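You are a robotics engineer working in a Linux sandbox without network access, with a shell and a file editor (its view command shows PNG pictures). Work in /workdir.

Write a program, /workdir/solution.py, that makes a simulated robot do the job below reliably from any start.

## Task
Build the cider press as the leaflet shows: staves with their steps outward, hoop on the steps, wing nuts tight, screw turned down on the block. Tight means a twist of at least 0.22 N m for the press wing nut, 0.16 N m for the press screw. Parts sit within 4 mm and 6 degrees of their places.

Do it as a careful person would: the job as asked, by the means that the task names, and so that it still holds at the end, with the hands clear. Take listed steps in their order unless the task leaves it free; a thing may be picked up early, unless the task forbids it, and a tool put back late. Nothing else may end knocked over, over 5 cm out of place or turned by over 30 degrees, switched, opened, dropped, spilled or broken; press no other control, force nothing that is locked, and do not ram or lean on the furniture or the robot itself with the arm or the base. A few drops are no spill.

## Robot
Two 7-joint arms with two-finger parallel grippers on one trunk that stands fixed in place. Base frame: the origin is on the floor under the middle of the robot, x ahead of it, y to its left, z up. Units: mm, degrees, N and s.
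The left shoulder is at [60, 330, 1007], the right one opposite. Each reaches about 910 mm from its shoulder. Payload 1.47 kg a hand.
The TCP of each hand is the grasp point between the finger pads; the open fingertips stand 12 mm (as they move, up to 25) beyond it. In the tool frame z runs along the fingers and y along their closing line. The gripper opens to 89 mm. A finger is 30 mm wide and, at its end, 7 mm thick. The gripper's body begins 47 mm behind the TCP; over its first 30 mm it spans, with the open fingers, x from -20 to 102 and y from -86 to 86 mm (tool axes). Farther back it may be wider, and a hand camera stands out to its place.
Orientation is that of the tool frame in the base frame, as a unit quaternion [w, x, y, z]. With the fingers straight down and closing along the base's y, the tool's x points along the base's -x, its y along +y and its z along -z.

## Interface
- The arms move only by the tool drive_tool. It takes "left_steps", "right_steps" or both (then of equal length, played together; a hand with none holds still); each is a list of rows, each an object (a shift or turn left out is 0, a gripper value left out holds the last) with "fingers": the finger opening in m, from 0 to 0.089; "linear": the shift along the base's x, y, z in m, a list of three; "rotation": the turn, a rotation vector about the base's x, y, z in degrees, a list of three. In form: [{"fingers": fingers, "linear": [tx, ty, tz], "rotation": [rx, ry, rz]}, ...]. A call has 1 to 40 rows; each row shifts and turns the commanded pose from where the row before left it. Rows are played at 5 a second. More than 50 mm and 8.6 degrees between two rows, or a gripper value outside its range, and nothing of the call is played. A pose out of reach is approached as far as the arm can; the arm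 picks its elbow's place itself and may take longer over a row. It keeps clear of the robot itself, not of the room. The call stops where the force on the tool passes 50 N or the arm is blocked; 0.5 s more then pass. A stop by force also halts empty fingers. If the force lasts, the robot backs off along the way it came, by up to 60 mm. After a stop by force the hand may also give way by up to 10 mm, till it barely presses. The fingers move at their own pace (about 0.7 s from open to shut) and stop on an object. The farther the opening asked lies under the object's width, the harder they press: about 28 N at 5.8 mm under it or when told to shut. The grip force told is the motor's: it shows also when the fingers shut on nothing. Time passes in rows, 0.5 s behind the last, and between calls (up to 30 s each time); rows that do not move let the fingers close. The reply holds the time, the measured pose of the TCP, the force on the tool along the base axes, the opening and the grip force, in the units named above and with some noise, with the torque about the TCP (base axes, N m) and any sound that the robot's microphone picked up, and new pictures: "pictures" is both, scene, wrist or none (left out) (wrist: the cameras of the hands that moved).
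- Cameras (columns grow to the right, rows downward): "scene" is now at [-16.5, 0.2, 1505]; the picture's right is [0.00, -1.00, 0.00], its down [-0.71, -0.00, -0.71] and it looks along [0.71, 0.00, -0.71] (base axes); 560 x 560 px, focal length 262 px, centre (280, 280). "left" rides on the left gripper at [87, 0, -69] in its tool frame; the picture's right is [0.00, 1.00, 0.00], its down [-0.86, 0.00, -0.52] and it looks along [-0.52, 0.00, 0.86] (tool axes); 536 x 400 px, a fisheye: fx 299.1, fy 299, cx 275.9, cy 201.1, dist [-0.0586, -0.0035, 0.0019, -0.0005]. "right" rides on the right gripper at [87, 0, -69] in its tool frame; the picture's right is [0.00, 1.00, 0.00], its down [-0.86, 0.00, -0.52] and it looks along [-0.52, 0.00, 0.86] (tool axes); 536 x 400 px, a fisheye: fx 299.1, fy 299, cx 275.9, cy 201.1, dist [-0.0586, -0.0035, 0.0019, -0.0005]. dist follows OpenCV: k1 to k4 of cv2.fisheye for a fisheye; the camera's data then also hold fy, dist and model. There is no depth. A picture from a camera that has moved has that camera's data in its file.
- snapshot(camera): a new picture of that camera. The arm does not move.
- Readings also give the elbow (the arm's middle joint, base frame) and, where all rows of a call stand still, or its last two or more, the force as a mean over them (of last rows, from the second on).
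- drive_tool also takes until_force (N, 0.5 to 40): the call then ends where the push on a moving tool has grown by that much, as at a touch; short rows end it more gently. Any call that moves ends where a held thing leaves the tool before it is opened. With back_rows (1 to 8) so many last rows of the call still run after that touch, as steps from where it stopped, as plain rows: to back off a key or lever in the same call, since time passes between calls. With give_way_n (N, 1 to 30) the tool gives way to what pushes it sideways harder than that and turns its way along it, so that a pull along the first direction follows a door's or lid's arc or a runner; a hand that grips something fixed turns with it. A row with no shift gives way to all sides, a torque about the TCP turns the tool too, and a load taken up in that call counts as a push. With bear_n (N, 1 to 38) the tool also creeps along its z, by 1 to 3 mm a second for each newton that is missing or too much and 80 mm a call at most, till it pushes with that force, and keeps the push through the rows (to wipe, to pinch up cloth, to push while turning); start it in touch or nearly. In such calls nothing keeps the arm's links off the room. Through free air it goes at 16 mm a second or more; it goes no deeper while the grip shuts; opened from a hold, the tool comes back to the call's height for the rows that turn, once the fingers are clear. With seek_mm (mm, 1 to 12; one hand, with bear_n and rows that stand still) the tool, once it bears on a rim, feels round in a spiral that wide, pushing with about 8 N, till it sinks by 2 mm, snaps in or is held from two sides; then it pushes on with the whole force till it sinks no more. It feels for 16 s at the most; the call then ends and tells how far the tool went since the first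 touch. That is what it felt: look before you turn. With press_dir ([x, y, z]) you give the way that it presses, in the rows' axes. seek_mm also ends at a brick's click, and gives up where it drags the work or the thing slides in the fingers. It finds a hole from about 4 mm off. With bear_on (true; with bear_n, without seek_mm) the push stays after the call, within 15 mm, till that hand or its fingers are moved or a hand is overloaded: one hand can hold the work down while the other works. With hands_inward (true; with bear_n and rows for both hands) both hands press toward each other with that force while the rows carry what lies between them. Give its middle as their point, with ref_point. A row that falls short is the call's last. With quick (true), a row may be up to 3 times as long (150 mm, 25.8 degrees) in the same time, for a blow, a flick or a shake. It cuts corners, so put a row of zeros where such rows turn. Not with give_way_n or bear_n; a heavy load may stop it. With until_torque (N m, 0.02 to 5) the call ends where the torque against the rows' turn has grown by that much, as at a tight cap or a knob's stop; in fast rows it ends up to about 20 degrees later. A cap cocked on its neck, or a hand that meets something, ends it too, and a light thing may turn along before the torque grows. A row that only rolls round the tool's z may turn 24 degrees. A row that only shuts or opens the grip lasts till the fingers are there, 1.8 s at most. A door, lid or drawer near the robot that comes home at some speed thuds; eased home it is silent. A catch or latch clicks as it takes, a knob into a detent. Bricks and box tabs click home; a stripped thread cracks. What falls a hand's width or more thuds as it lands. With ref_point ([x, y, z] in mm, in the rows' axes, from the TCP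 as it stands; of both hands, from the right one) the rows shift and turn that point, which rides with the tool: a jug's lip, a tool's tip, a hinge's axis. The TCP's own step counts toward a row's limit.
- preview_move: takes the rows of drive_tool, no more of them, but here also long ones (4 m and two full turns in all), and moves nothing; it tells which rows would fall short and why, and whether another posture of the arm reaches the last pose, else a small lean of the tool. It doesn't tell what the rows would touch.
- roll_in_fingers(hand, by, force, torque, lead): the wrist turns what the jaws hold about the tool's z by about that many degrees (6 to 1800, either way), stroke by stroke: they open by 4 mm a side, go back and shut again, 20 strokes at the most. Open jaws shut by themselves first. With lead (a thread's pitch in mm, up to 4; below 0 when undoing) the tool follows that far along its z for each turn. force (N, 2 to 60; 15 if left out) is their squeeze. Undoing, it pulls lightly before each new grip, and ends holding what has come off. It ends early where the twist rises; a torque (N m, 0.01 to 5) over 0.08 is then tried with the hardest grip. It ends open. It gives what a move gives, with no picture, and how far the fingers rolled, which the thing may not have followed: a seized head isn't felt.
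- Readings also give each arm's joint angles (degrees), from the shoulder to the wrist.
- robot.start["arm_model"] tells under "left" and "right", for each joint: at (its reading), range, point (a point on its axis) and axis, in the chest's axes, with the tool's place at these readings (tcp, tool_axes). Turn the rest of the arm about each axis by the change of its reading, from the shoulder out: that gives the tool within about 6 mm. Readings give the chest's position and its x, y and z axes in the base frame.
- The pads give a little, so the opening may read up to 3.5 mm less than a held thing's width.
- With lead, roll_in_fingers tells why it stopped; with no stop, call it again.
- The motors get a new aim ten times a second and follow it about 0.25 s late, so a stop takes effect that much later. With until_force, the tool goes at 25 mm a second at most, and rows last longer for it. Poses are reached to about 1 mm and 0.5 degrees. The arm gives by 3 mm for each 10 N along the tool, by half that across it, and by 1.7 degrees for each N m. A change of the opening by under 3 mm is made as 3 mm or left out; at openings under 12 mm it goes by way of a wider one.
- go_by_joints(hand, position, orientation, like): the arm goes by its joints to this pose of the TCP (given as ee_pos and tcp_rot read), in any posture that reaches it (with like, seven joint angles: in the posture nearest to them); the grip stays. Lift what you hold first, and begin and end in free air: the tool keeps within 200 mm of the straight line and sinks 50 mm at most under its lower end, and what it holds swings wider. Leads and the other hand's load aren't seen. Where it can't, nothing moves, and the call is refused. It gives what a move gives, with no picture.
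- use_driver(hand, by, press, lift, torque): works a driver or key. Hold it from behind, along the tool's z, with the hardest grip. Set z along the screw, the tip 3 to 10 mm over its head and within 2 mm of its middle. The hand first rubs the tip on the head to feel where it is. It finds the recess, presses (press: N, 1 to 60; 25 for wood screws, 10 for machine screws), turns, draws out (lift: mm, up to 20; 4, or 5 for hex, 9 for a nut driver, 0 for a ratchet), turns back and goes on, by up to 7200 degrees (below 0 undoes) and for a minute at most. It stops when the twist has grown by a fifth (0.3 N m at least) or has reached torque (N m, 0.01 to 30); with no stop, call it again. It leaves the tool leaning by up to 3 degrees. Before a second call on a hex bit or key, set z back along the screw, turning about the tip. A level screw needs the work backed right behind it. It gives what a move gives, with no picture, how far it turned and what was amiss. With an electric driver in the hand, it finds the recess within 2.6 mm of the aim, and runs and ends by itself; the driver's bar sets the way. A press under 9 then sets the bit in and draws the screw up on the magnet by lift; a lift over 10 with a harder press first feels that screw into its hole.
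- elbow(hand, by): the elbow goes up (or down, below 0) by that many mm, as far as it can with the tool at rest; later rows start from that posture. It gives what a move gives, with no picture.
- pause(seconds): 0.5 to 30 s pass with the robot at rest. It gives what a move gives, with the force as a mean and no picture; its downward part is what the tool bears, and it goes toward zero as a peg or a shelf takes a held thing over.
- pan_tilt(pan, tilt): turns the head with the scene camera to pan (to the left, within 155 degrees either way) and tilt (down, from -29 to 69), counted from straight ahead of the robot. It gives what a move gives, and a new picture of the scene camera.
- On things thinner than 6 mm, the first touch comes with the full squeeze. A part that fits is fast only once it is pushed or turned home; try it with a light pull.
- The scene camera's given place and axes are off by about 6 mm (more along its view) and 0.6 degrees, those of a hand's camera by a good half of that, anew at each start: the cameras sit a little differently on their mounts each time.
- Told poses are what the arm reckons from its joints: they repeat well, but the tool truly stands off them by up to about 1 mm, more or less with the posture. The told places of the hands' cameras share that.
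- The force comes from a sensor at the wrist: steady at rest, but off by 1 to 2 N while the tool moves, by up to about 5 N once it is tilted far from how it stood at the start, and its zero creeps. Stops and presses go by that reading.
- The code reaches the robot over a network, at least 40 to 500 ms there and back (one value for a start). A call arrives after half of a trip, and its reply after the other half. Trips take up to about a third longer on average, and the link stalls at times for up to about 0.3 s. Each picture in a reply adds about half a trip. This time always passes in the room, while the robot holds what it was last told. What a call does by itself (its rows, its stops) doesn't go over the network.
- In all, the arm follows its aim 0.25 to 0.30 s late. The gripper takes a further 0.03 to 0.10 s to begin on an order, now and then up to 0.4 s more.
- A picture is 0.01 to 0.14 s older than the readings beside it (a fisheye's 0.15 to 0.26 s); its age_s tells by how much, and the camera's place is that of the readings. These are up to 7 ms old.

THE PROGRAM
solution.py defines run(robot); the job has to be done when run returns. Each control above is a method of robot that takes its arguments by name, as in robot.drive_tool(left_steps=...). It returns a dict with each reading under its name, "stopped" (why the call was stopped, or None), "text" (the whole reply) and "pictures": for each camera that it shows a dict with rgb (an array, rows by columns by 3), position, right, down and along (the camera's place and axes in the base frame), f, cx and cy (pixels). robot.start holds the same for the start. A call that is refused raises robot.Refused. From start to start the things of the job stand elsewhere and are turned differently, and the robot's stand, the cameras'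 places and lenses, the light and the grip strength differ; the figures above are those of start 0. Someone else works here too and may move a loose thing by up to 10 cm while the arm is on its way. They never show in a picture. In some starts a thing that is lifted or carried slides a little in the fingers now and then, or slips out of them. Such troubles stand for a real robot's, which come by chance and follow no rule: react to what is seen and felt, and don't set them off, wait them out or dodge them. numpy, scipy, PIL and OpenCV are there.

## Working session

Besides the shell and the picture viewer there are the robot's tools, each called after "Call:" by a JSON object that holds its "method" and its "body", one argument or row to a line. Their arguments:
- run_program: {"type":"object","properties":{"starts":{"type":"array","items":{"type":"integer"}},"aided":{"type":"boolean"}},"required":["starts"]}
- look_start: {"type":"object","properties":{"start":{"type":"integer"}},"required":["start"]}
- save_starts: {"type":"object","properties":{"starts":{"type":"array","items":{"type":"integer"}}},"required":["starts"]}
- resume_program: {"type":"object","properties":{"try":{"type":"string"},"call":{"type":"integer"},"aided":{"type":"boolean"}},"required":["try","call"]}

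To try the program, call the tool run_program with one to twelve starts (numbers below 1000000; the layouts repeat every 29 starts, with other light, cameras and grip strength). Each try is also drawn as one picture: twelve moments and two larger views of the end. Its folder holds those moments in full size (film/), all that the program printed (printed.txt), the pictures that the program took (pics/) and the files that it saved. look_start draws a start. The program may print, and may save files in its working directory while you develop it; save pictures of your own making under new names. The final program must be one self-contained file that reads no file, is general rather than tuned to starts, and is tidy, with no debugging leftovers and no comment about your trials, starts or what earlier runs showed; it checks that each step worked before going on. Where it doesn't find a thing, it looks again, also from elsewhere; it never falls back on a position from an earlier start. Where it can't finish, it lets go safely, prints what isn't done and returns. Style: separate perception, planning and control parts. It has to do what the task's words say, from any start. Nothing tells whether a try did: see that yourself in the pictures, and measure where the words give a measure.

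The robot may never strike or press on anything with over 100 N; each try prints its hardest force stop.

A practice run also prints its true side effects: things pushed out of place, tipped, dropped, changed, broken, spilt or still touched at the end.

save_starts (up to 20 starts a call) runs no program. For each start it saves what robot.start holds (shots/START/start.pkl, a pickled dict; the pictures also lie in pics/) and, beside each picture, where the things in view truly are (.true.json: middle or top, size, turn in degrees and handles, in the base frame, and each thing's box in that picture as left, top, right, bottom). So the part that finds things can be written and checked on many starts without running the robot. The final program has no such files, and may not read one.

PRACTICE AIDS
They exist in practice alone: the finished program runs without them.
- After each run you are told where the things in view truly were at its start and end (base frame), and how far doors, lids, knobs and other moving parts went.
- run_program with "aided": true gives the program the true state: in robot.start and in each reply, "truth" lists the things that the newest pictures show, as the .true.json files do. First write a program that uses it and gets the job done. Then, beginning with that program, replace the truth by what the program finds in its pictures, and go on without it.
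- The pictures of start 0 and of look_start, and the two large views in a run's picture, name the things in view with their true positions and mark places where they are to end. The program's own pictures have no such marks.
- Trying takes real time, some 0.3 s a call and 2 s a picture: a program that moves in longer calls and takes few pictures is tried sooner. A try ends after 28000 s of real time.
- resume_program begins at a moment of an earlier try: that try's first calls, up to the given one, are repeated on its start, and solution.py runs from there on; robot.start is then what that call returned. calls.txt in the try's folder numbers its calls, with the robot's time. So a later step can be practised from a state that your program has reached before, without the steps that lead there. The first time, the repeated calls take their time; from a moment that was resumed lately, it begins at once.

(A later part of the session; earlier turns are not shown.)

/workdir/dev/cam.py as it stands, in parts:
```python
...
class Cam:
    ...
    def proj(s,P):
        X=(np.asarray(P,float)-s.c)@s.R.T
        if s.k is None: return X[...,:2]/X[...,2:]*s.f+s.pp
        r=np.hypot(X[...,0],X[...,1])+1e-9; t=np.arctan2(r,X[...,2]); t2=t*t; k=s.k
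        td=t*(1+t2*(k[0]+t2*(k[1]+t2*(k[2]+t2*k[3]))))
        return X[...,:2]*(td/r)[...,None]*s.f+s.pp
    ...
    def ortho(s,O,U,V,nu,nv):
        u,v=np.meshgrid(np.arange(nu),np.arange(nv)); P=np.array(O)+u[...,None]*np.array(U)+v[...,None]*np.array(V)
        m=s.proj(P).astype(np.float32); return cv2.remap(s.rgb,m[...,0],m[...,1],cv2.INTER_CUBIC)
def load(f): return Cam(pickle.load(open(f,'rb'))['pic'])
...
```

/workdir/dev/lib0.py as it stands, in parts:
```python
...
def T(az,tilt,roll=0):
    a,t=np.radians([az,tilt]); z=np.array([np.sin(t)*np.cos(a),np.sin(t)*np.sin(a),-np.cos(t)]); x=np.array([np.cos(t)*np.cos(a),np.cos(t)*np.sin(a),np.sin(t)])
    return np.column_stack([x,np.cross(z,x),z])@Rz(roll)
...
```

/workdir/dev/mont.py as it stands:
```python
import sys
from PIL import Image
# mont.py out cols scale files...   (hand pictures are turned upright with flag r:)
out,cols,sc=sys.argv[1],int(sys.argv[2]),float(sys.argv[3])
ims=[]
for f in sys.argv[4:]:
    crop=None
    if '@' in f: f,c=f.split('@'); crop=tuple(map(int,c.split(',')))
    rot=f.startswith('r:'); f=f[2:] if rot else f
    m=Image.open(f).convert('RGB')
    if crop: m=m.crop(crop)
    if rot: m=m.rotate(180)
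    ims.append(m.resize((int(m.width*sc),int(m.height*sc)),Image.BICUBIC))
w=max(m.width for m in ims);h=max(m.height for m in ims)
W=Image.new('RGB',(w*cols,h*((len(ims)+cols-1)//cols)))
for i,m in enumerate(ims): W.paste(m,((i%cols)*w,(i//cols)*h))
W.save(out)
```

View /workdir/v/a.png

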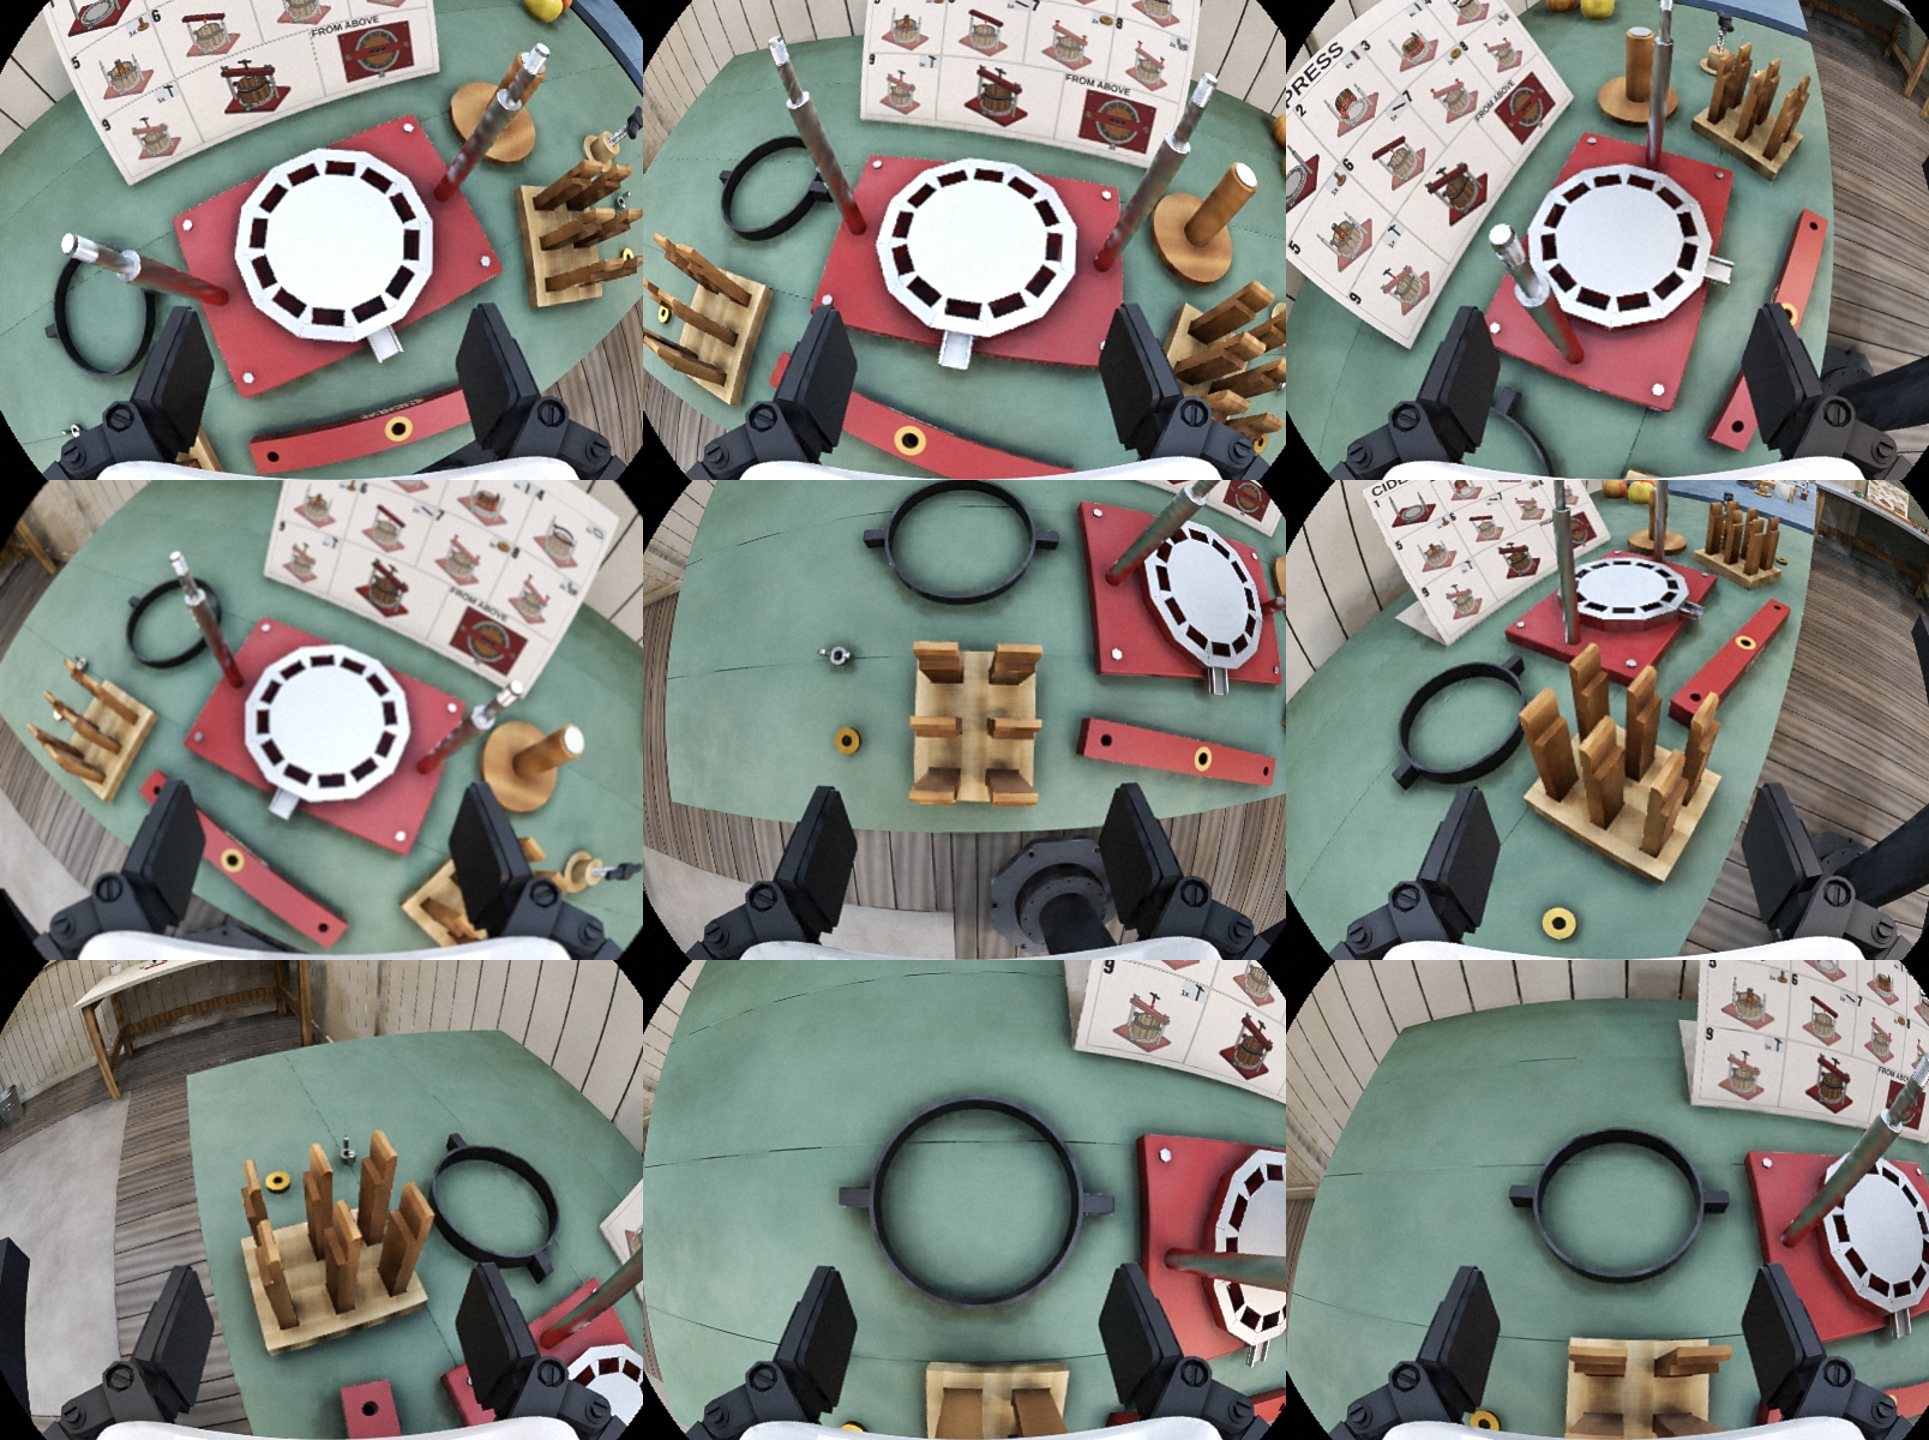

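View /workdir/v/b.png

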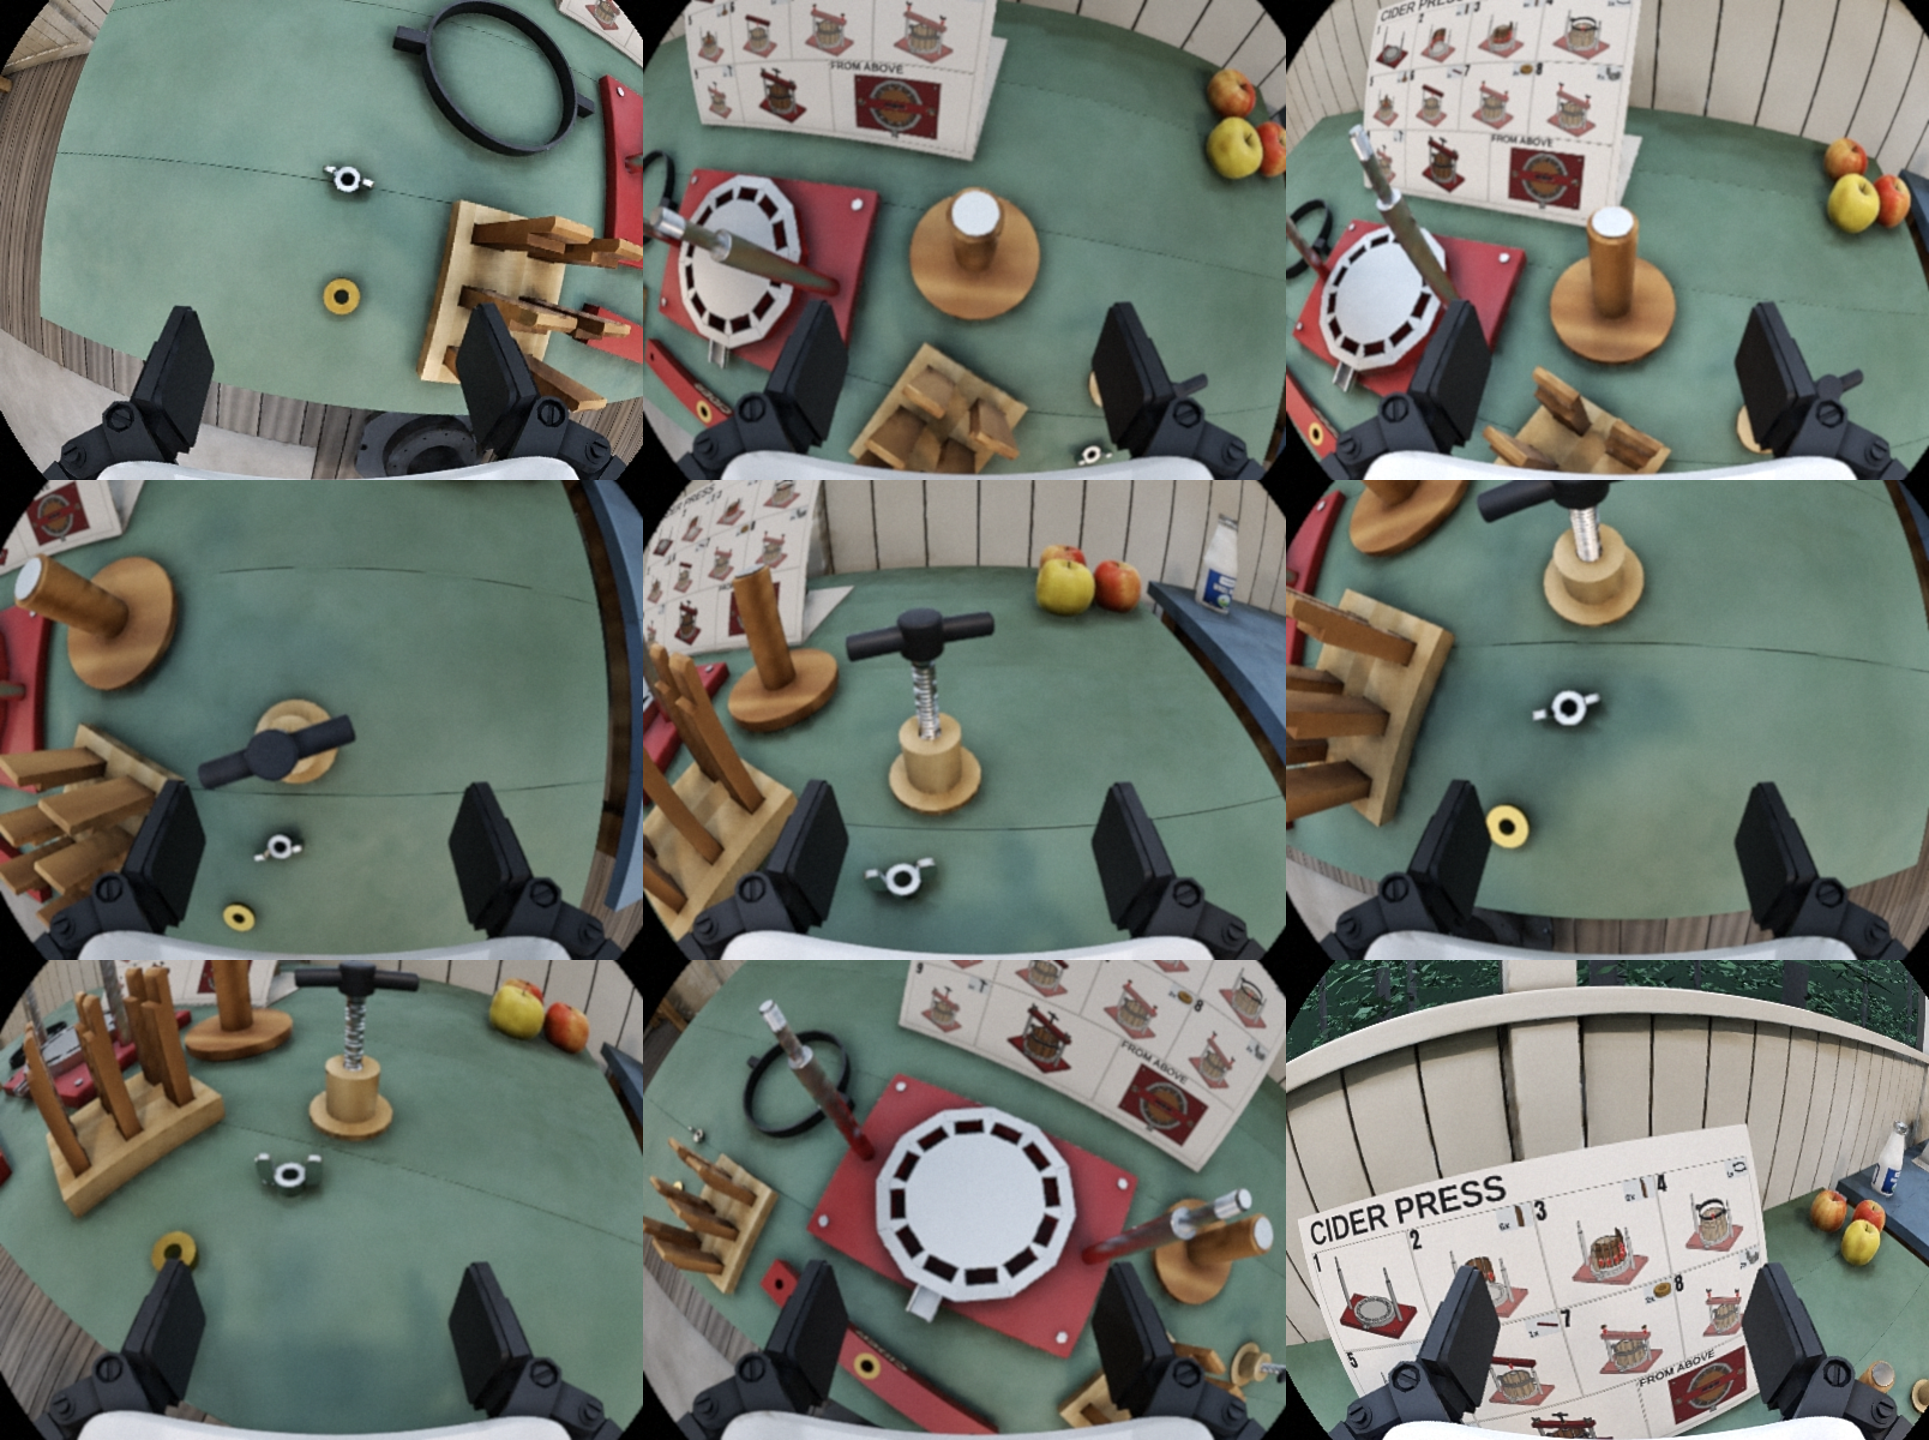

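```bash
cd /workdir; R=runs/004_start1; python3 dev/mont.py v/a.png 3 3 $R/k0.png@180,100,380,310 $R/k1.png@180,125,380,335 $R/k2.png@180,125,380,335 $R/w1.png@140,90,340,300  $R/n1.png@130,60,330,270 $R/p1.png@80,10,280,220
```

```text
(no output)
```

View /workdir/v/a.png

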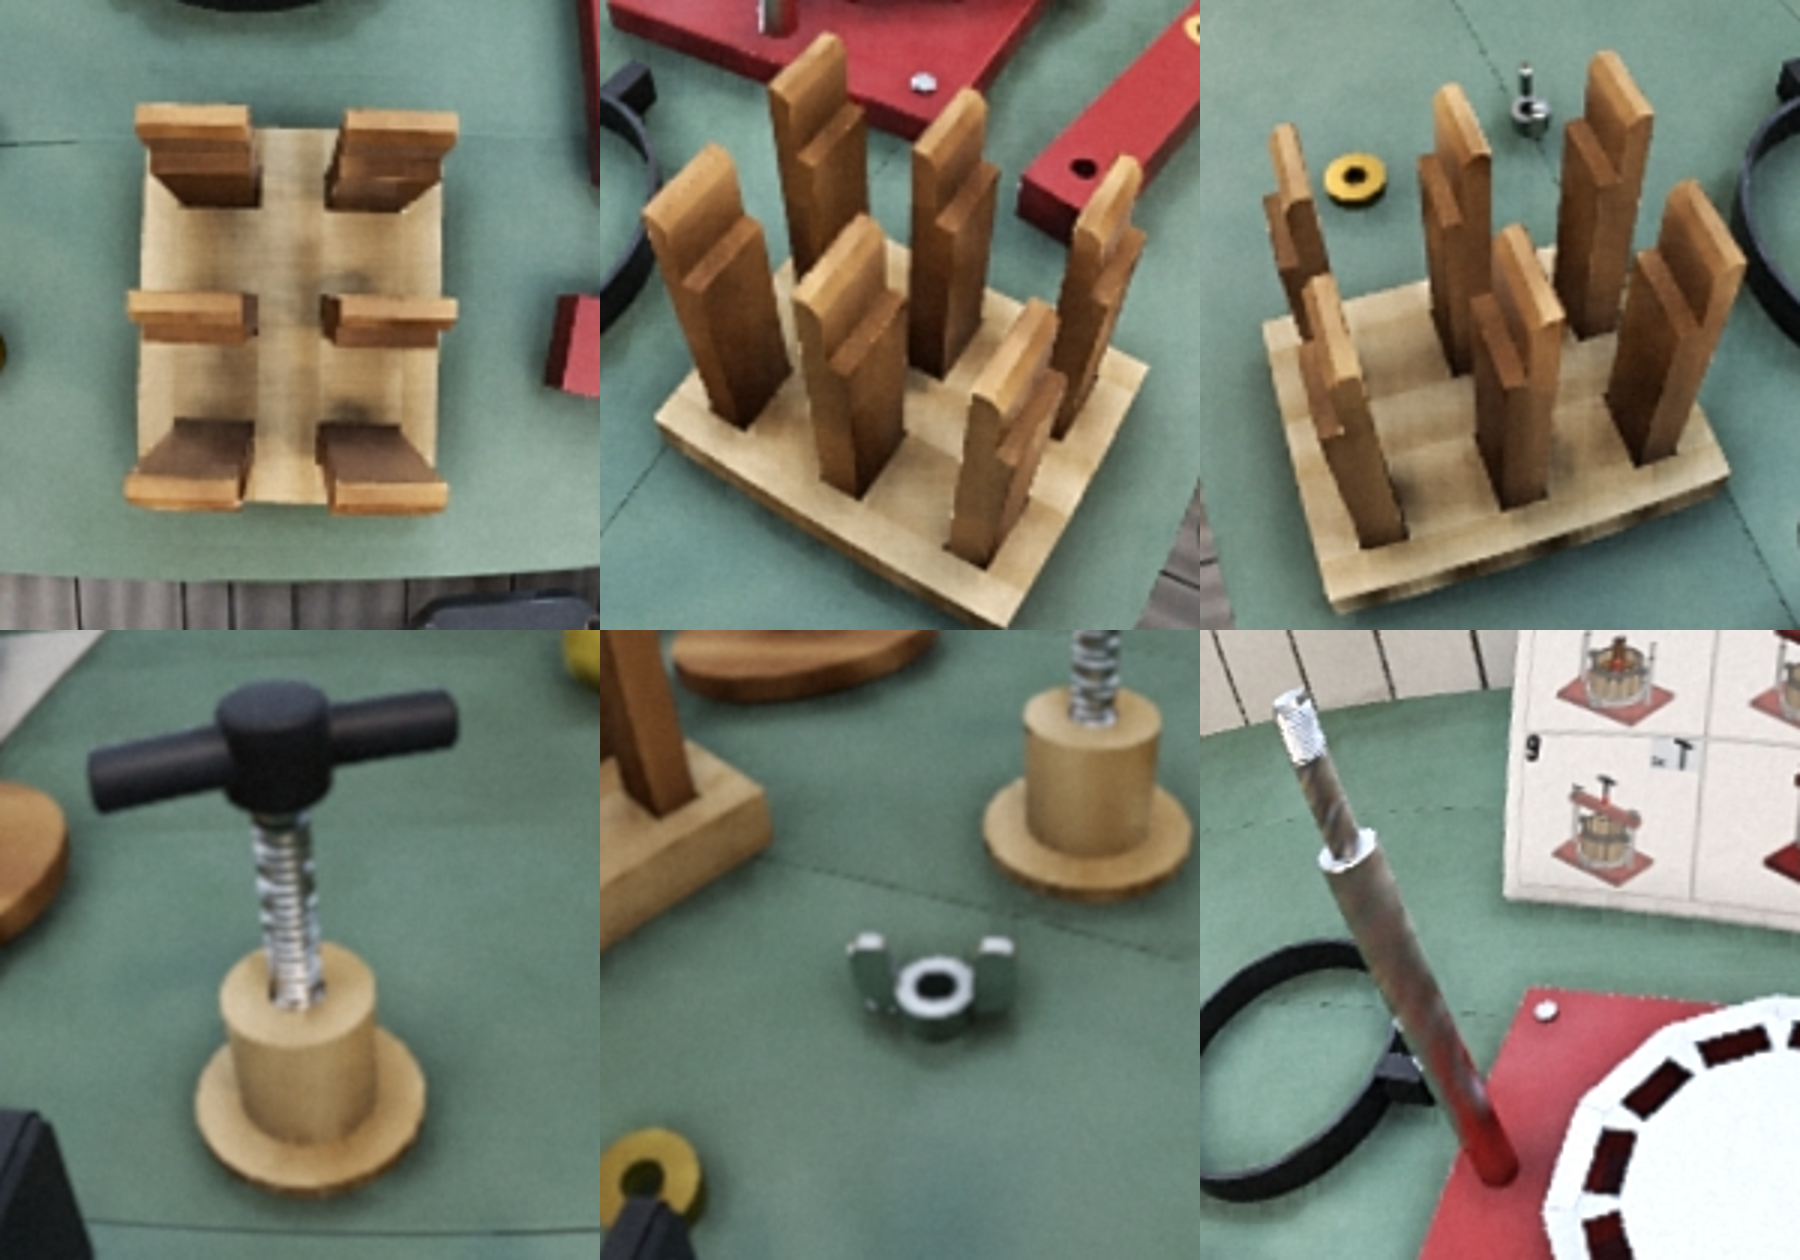

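```bash
cd /workdir; cat >> dev/cam.py <<'EOF'
from scipy.spatial.transform import Rotation as Rot
import copy
def corr(c,e):
    d=copy.copy(c); d.c=c.c+np.array(e[3:6])@c.R; d.R=Rot.from_rotvec(np.array(e[:3]),degrees=True).as_matrix()@c.R; return d
EOF
cat > /tmp/t.py <<'EOF'
import sys; sys.path.insert(0,'/workdir/dev')
from cam import *
from scipy.optimize import least_squares
R='runs/004_start1/'
names=['p0','p1','p2','k0','k1','h1','p3','p4','b0','b1']; C={n:load(R+n+'.pkl') for n in names}
obs=[]
for n,c in C.items():
    s=0.25
    im=c.ortho([745+110,10+110,775],[0,-s,0],[-s,0,0],880,880); g=im[...,1].astype(np.float32)
    hi=np.percentile(g[300:580,300:580],50)
    m=(g<hi*0.5).astype(np.uint8); k,lab,st,ce=cv2.connectedComponentsWithStats(m)
    out=[]
    for i in range(1,k):
        a=st[i,4]*s*s
        if 200<a<420:
            P=np.array([855-ce[i,1]*s,120-ce[i,0]*s,775]); r=np.hypot(P[0]-745,P[1]-10)
            if 50<r<85:
                rect=cv2.minAreaRect(np.argwhere(lab==i).astype(np.float32))
                if a/(rect[1][0]*rect[1][1]*s*s)<.8: continue
                j=int(round((np.degrees(np.arctan2(P[1]-10,P[0]-745))+2)/30))%12
                obs.append((n,j,c.proj(P))); out.append((j,round(a),np.round(np.sort(rect[1])*s,1).tolist()))
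    print(n,len(out),out[:4])
    cv2.imwrite(f'v/o_{n}.png',im[...,::-1])
def res(x):
    r=[]
    for n,j,uv in obs:
        e=x[5:11] if n in names[:6] else x[11:17]
        a=np.radians(x[3]+30*j); r+=list(corr(C[n],e).proj([x[0]+x[4]*np.cos(a),x[1]+x[4]*np.sin(a),x[2]])-uv)
    return np.r_[r,x[5:8]/.35*.3,x[8:11]/3*.3,x[11:14]/.35*.3,x[14:17]/3*.3]
o=least_squares(res,np.r_[745,10,775,0,66,np.zeros(12)]); print(o.x.round(2)); r=o.fun[:-12].reshape(-1,2)
print(np.sqrt(np.diag(np.linalg.inv(o.jac.T@o.jac)))*.3)
for n in names:
    q=r[[o_[0]==n for o_ in obs]]
    if len(q): print(n,q.mean(0).round(2),q.std(0).round(2))
np.save('dev/cal004.npy',o.x)
EOF
python3 /tmp/t.py;  python3 dev/mont.py v/a.png 2 .9 v/o_p0.png v/o_p4.png
```

```text
p0 9 [(0, 409, [15.2, 28.8]), (11, 408, [15.3, 28.8]), (1, 405, [14.9, 28.9]), (2, 410, [15.1, 28.9])]
p1 11 [(0, 407, [15.2, 29.2]), (11, 416, [15.1, 29.2]), (1, 402, [15.2, 29.2]), (2, 402, [14.8, 29.0])]
p2 8 [(0, 401, [14.2, 29.2]), (11, 402, [14.9, 28.6]), (1, 400, [14.7, 29.2]), (10, 411, [15.6, 29.4])]
k0 7 [(0, 415, [15.0, 29.5]), (11, 405, [14.7, 29.2]), (10, 406, [14.9, 29.6]), (9, 418, [15.8, 29.2])]
k1 9 [(11, 320, [14.1, 27.9]), (10, 367, [14.2, 27.7]), (9, 338, [14.8, 28.0]), (3, 365, [14.3, 28.4])]
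h1 3 [(11, 414, [15.0, 29.2]), (10, 419, [14.9, 29.6]), (3, 412, [15.0, 28.8])]
p3 12 [(0, 350, [13.0, 27.8]), (1, 341, [13.4, 27.2]), (11, 357, [13.7, 27.8]), (2, 354, [13.6, 27.8])]
p4 12 [(0, 386, [14.0, 28.2]), (1, 374, [14.2, 27.6]), (11, 384, [14.0, 28.3]), (2, 387, [14.3, 28.5])]
b0 10 [(0, 348, [13.0, 26.7]), (1, 345, [13.2, 27.6]), (11, 352, [13.8, 27.0]), (10, 371, [13.9, 28.0])]
b1 9 [(1, 322, [12.5, 27.2]), (2, 312, [12.1, 27.6]), (3, 353, [12.9, 28.6]), (9, 370, [13.5, 28.2])]
[ 7.4497e+02  9.7700e+00  7.7984e+02 -3.0000e-02  7.0000e+01  9.0000e-02
  2.1000e-01 -6.6000e-01  2.2000e-01 -2.4000e-01  3.2000e-01  5.0000e-02
 -1.8000e-01  3.9000e-01  1.6000e-01  7.9000e-01 -4.4000e-01]
[0.11919542 0.13195814 0.29811054 0.04164327 0.05469595 0.06197507
 0.06022978 0.02740798 0.40232349 0.41016738 0.42211717 0.08756277
 0.07097531 0.03253477 0.45813331 0.54863484 0.39457414]
p0 [-0.04 -0.1 ] [0.07 0.03]
p1 [0.   0.05] [0.08 0.05]
p2 [0.08 0.  ] [0.07 0.09]
k0 [-0.   -0.04] [0.08 0.09]
k1 [0.   0.01] [0.21 0.11]
h1 [-0.11  0.19] [0.03 0.05]
p3 [0.03 0.09] [0.11 0.07]
p4 [-0.01 -0.09] [0.09 0.06]
b0 [-0.2   0.08] [0.09 0.13]
b1 [ 0.2  -0.09] [0.06 0.12]
```

View /workdir/v/a.png

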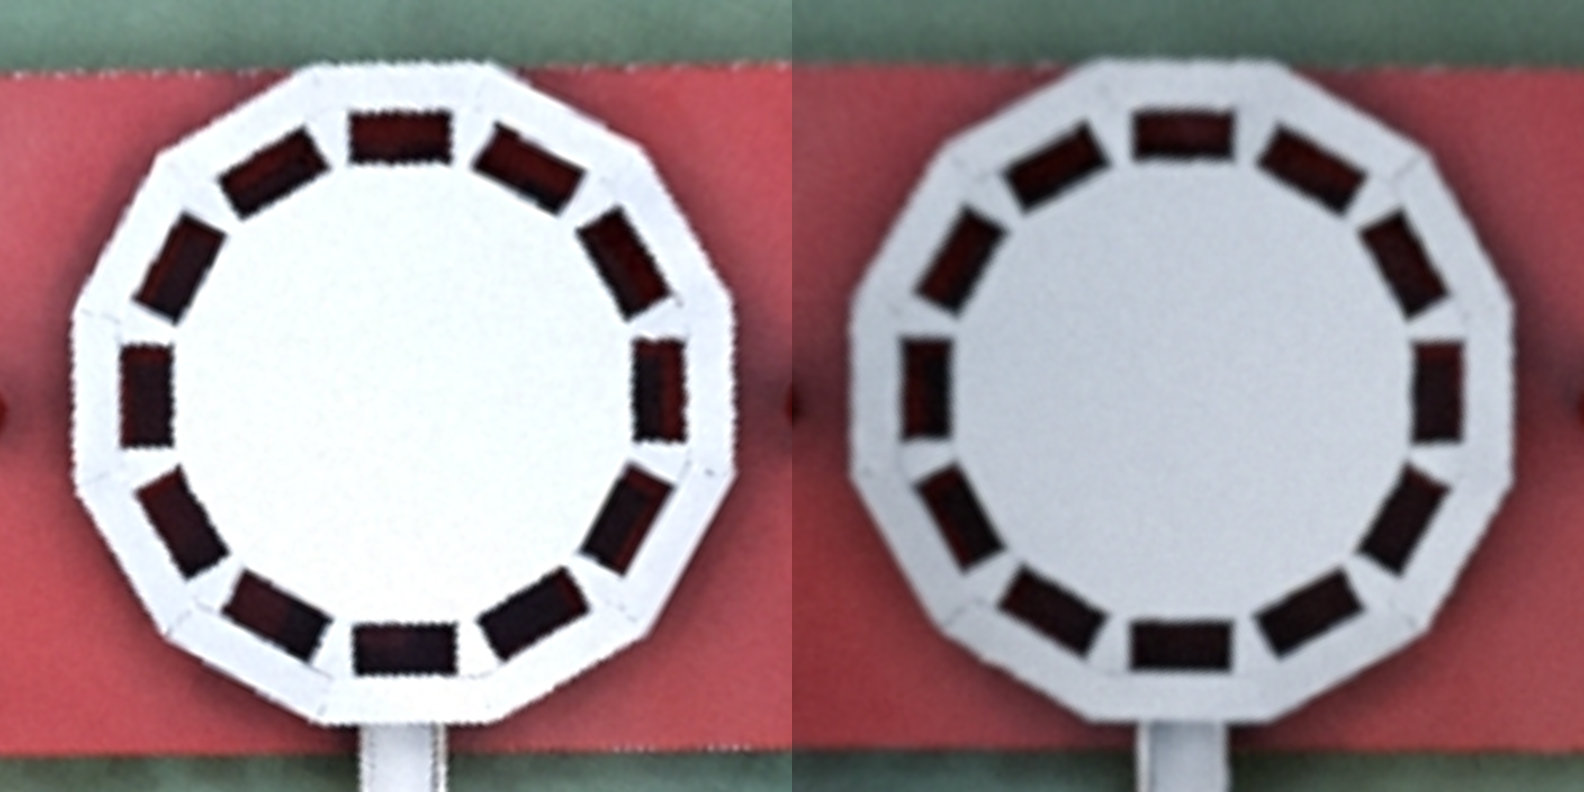

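```bash
cd /workdir; cat > dev/meas.py <<'EOF'
import sys; sys.path.insert(0,'/workdir/dev')
from cam import *
def grid(c,O,U,V,u0,u1,v0,v1,s,step=10,title=''):
    # picture: u to the right, v upward
    O,U,V=[np.array(a,float) for a in (O,U,V)]
    nu,nv=int((u1-u0)*s),int((v1-v0)*s)
    im=c.ortho(O+u0*U+v1*V,U/s,-V/s,nu,nv)[...,::-1].copy(); ov=im.copy()
    for u in range(int(np.ceil(u0/step))*step,int(u1)+1,step):
        x=int(round((u-u0)*s)); cv2.line(ov,(x,0),(x,nv),(0,255,255),1); cv2.putText(im,str(u),(x+1,nv-3),0,.38,(255,0,255),1)
    for v in range(int(np.ceil(v0/step))*step,int(v1)+1,step):
        y=int(round((v1-v)*s)); cv2.line(ov,(0,y),(nu,y),(0,255,255),1); cv2.putText(im,str(v),(1,y-2),0,.38,(255,0,255),1)
    im=cv2.addWeighted(im,.7,ov,.3,0); cv2.putText(im,title,(30,14),0,.5,(255,255,255),1)
    return im
def sheet(ims,cols,out='/workdir/v/a.png'):
    h=max(i.shape[0] for i in ims); w=max(i.shape[1] for i in ims); n=(len(ims)+cols-1)//cols
    W=np.zeros((n*h,cols*w,3),np.uint8)
    for k,i in enumerate(ims): W[k//cols*h:k//cols*h+i.shape[0],k%cols*w:k%cols*w+i.shape[1]]=i
    cv2.imwrite(out,W)
x=np.load('/workdir/dev/cal004.npy')
def c4(n):
    c=load('/workdir/runs/004_start1/'+n+'.pkl'); left=c.p['cx']==load('/workdir/runs/004_start1/p0.pkl').p['cx'] and n[0] in 'pkhcl' and n not in('p3','p4')
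    return corr(c,x[5:11] if left else x[11:17])
X,Y,Z=np.eye(3)
def dirv(a): return np.array([np.cos(np.radians(a)),np.sin(np.radians(a)),0])
def face(c,P):
    d=np.array(P,float)-c.c; d[2]=0; d/=np.linalg.norm(d); return np.array([d[1],-d[0],0])
EOF
cat > /tmp/t.py <<'EOF'
exec(open('/workdir/dev/meas.py').read())
ims=[]
for n,P in [('k1',[745,135,0]),('p1',[745,135,0]),('p3',[745,135,0]),('p1',[745,-115,0])]:
    c=c4(n); ims.append(grid(c,P,face(c,P),Z,-25,25,890,990,5,title=n+' post'))
P=np.array([549,250,0]);
ims.append(grid(c4('k2'),P+14*dirv(-92),dirv(-2),Z,-25,25,800,880,6,title='stave side k2'))
P=np.array([597,301,0]);
ims.append(grid(c4('k1'),P-14*dirv(-92),-dirv(-2),Z,-25,25,800,880,6,title='stave side k1'))
sheet(ims,6)
ims=[]
ims.append(grid(c4('h0'),[793,288,762],dirv(-92),dirv(-2),-110,-50,-30,30,7,title='hoop top'))
ims.append(grid(c4('h0'),[793,288,762],dirv(-92),dirv(-2),50,110,-30,30,7,title='hoop top'))
ims.append(grid(c4('h1'),np.array([793,288,0])-7*dirv(-2),dirv(-92),Z,-110,-50,720,780,7,title='hoop lug face'))
ims.append(grid(c4('c0'),[582,400,748],-Y,X,-30,30,-30,30,7,title='collar'))
ims.append(grid(c4('k0'),[558,33,766],dirv(-101),dirv(-11),-150,-90,-30,30,7,title='beam'))
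ims.append(grid(c4('p1'),[558,33,766],dirv(-101),dirv(-11),-30,30,-30,30,7,title='beam'))
ims.append(grid(c4('b0'),[803,-237,870],-Y,X,-30,30,-30,30,7,title='block top'))
c=c4('w1');P=[803,-237,0]
ims.append(grid(c,P,face(c,P),Z,-70,70,735,875,3,title='block'))
sheet(ims,4,'v/b.png')
EOF
python3 /tmp/t.py
```

```text
(no output)
```

View /workdir/v/a.png

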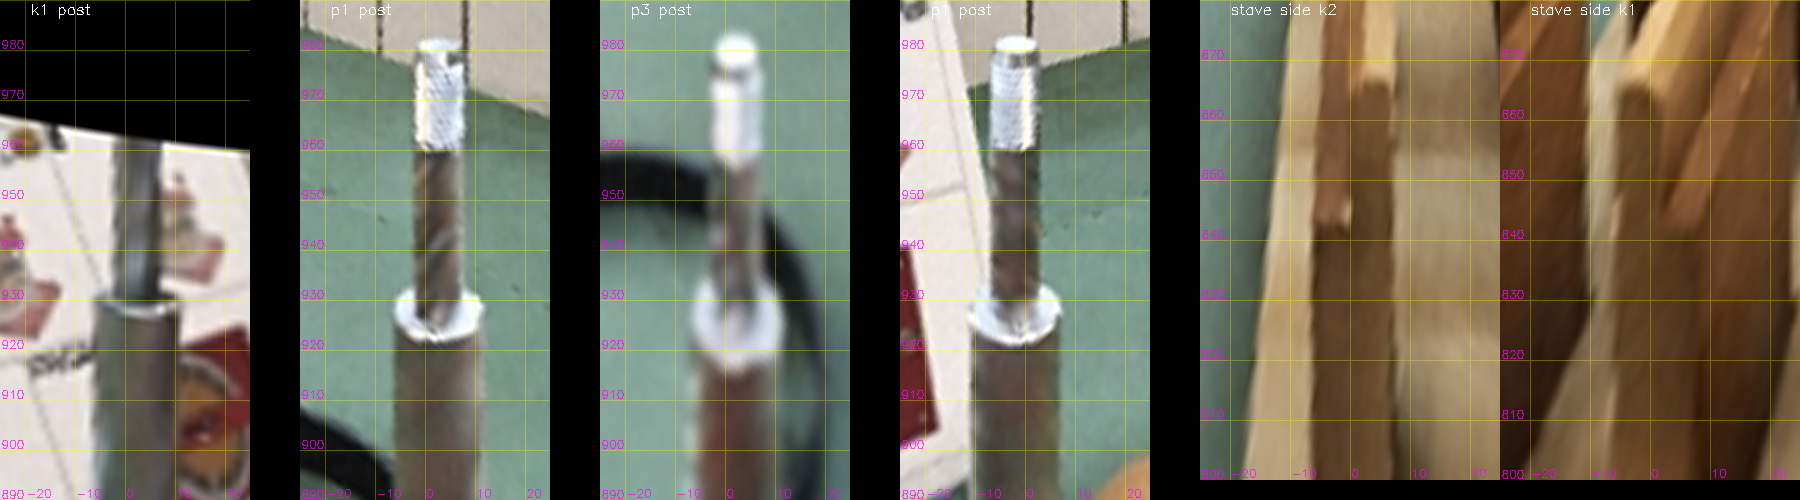

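View /workdir/v/b.png

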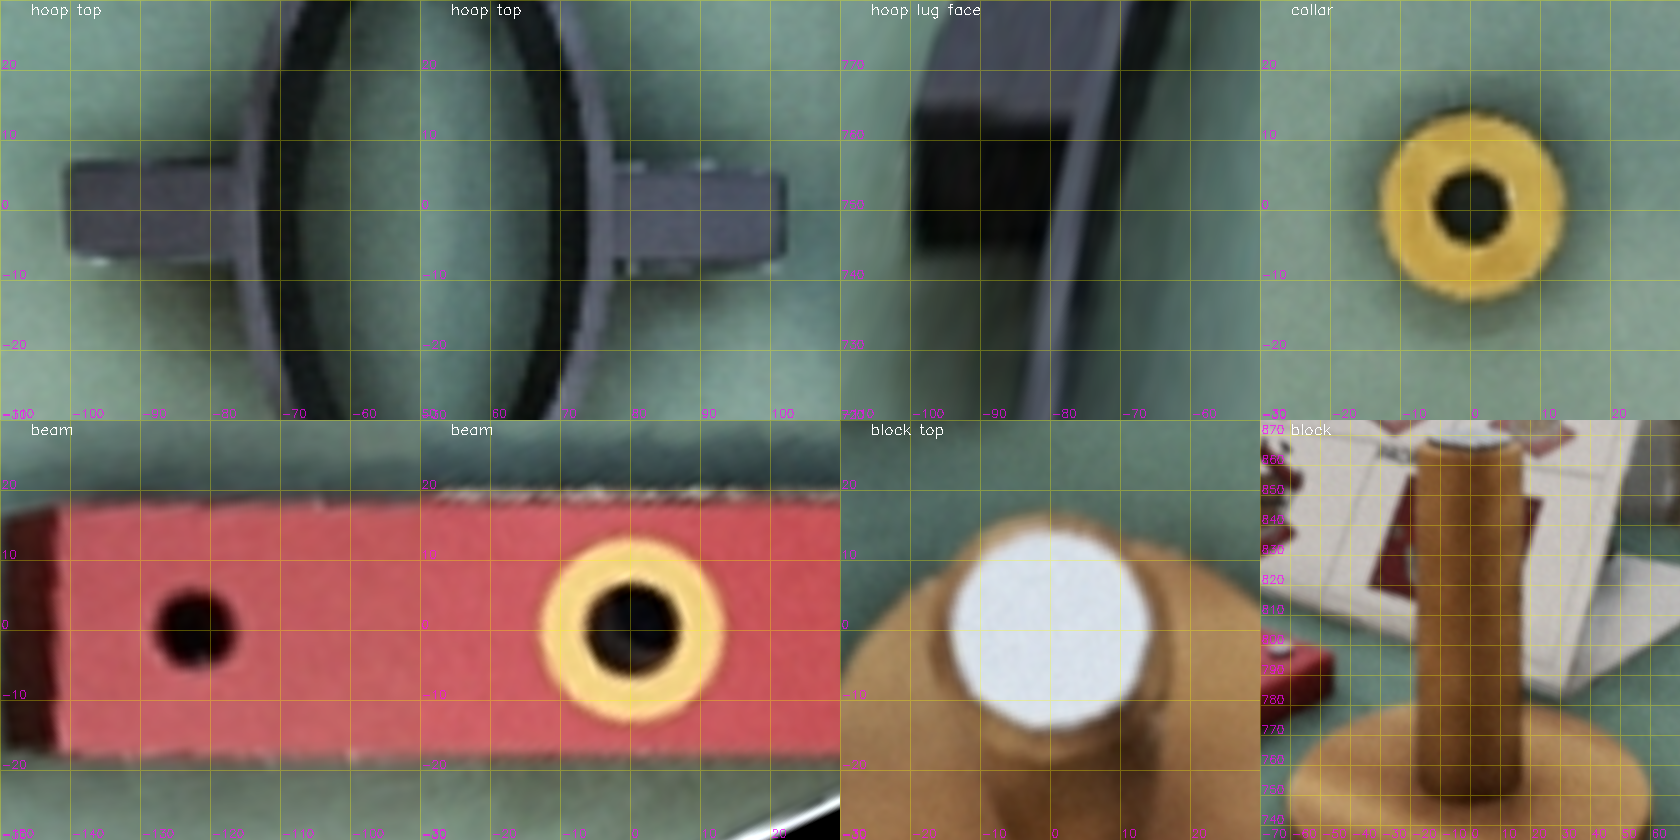

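```bash
cd /workdir; cat > /tmp/t.py <<'EOF'
exec(open('/workdir/dev/meas.py').read())
def px(i,j,x,y): return np.array([(x-643.2*j)/1.2-.1,(y-480*i)/1.2-.1])
print('hub',tri([c4('w0'),c4('w1')],[px(1,0,272,754),px(1,1,920,619)]))
N=tri([c4('w0'),c4('w1'),c4('n0'),c4('n1')],[px(1,0,280,847),px(1,1,902,879),px(1,2,1568,708),px(2,0,290,1174)]);print(N)
H=tri([c4('w0'),c4('w1')],[px(1,0,272,754),px(1,1,920,619)])[0]; N=N[0]
ims=[]
ims.append(grid(c4('w0'),[H[0],H[1],H[2]-9],-Y,X,-45,45,-35,35,5,title='handle top'))
d=dirv(-73)
ims.append(grid(c4('w1'),[H[0],H[1],0],d,Z,-45,45,735,875,4,title='screw'))
ims.append(grid(c4('n1'),[H[0],H[1],0],d,Z,-45,45,735,875,4,title='screw'))
ims.append(grid(c4('n0'),[N[0],N[1],N[2]],-Y,X,-25,25,-25,25,9,step=5,title='nut'))
ims.append(grid(c4('n0'),[N[0],N[1],765],-Y,X,-25,25,-25,25,9,step=5,title='nut 765'))
d=dirv(-72)
ims.append(grid(c4('n1'),[N[0],N[1],0],d,Z,-25,25,730,780,9,step=5,title='nut'))
ims.append(grid(c4('w1'),[N[0],N[1],0],d,Z,-25,25,730,780,9,step=5,title='nut'))
ims.append(grid(c4('k1'),[745,10+150,0],-X,Z,-100,100,730,800,2.2,step=10,title='plate'))
sheet(ims,4)
EOF
python3 /tmp/t.py
```

```text
hub (array([ 705.07839782, -396.39964465,  853.09652895]), [array([-0.5,  0. ]), array([0.4, 0. ])])
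(array([ 625.97667208, -384.10129315,  749.78213893]), [array([-0.4, -0. ]), array([ 0.3, -0.1]), array([0.3, 0.1]), array([-0.1,  0.1])])
```

View /workdir/v/a.png

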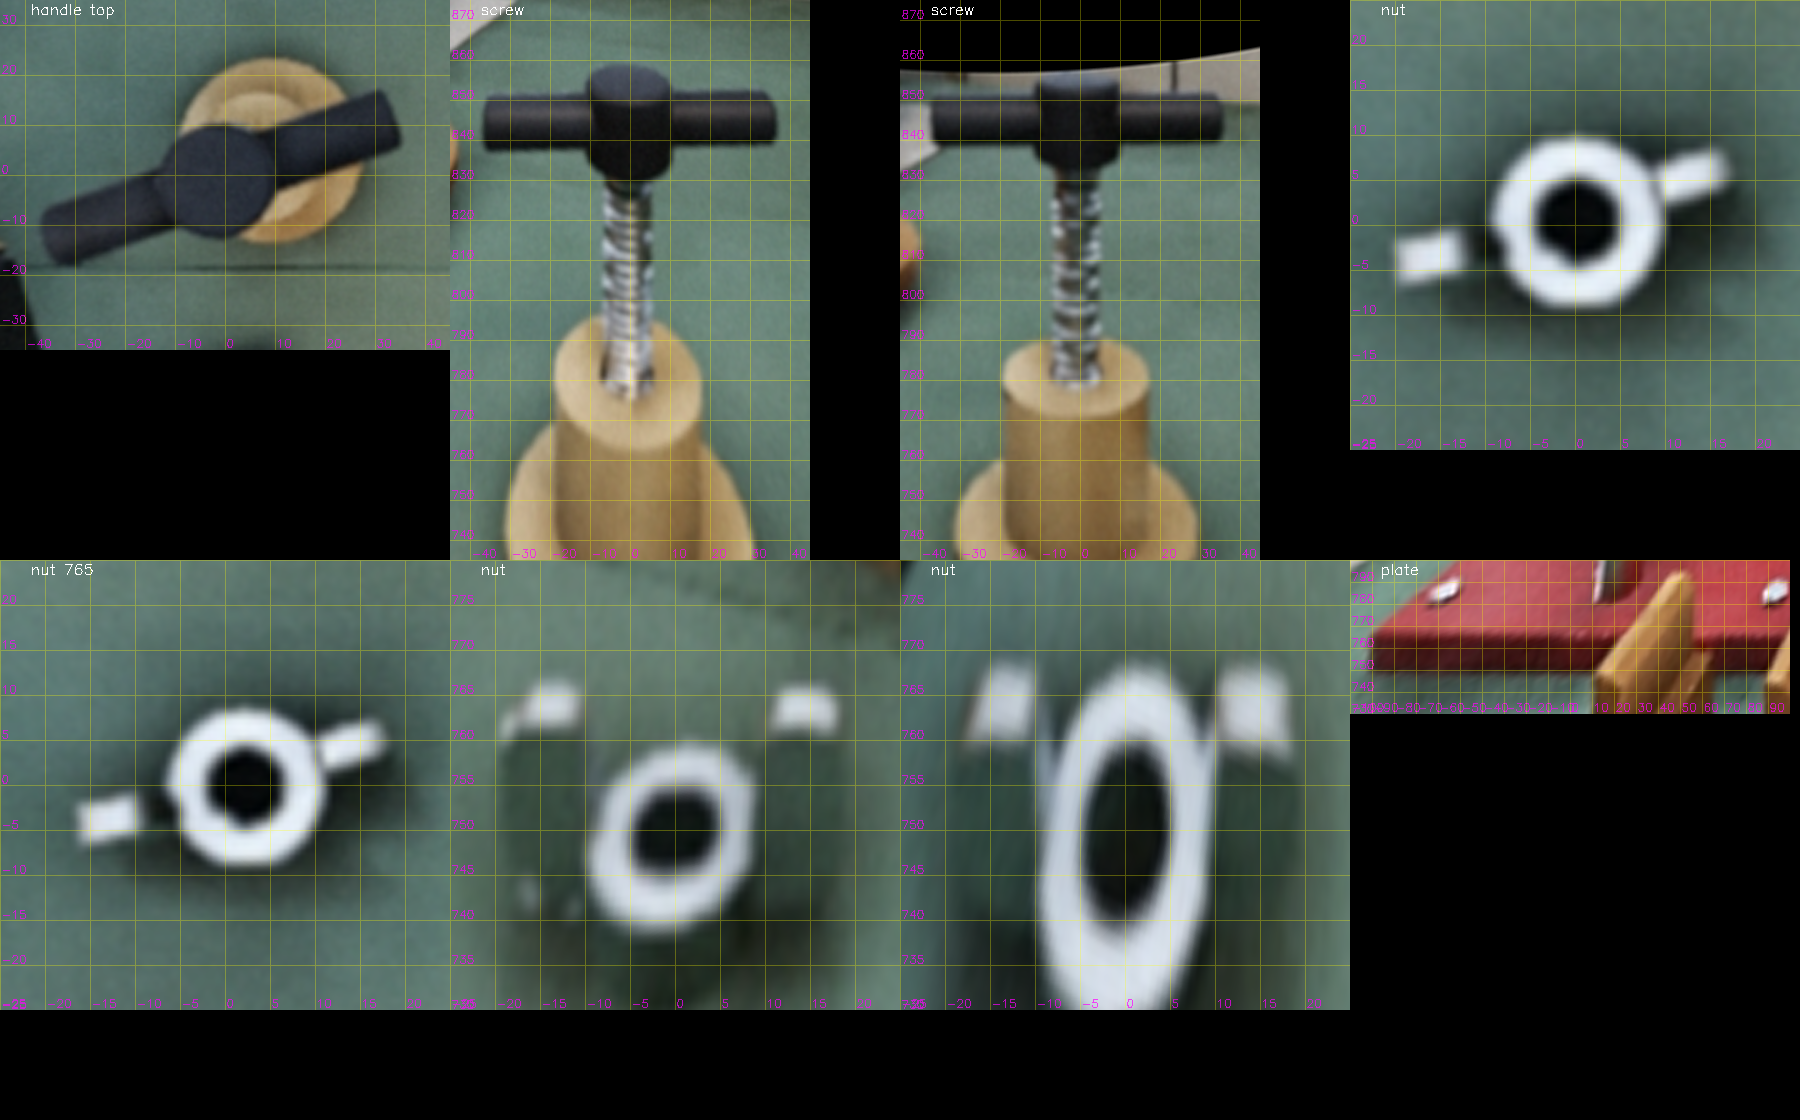

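```bash
cd /workdir; R=runs/004_start1; python3 dev/mont.py v/a.png 4 4.6 $R/leaf0.png@215,185,315,275 $R/leaf0.png@315,170,415,260 $R/leaf1.png@220,195,320,285 $R/leaf1.png@305,160,405,250  $R/b0.png@160,45,260,135 $R/p1.png@245,35,345,125 $R/p1.png@345,55,445,145 $R/leaf0.png@250,310,350,400
```

```text
(no output)
```

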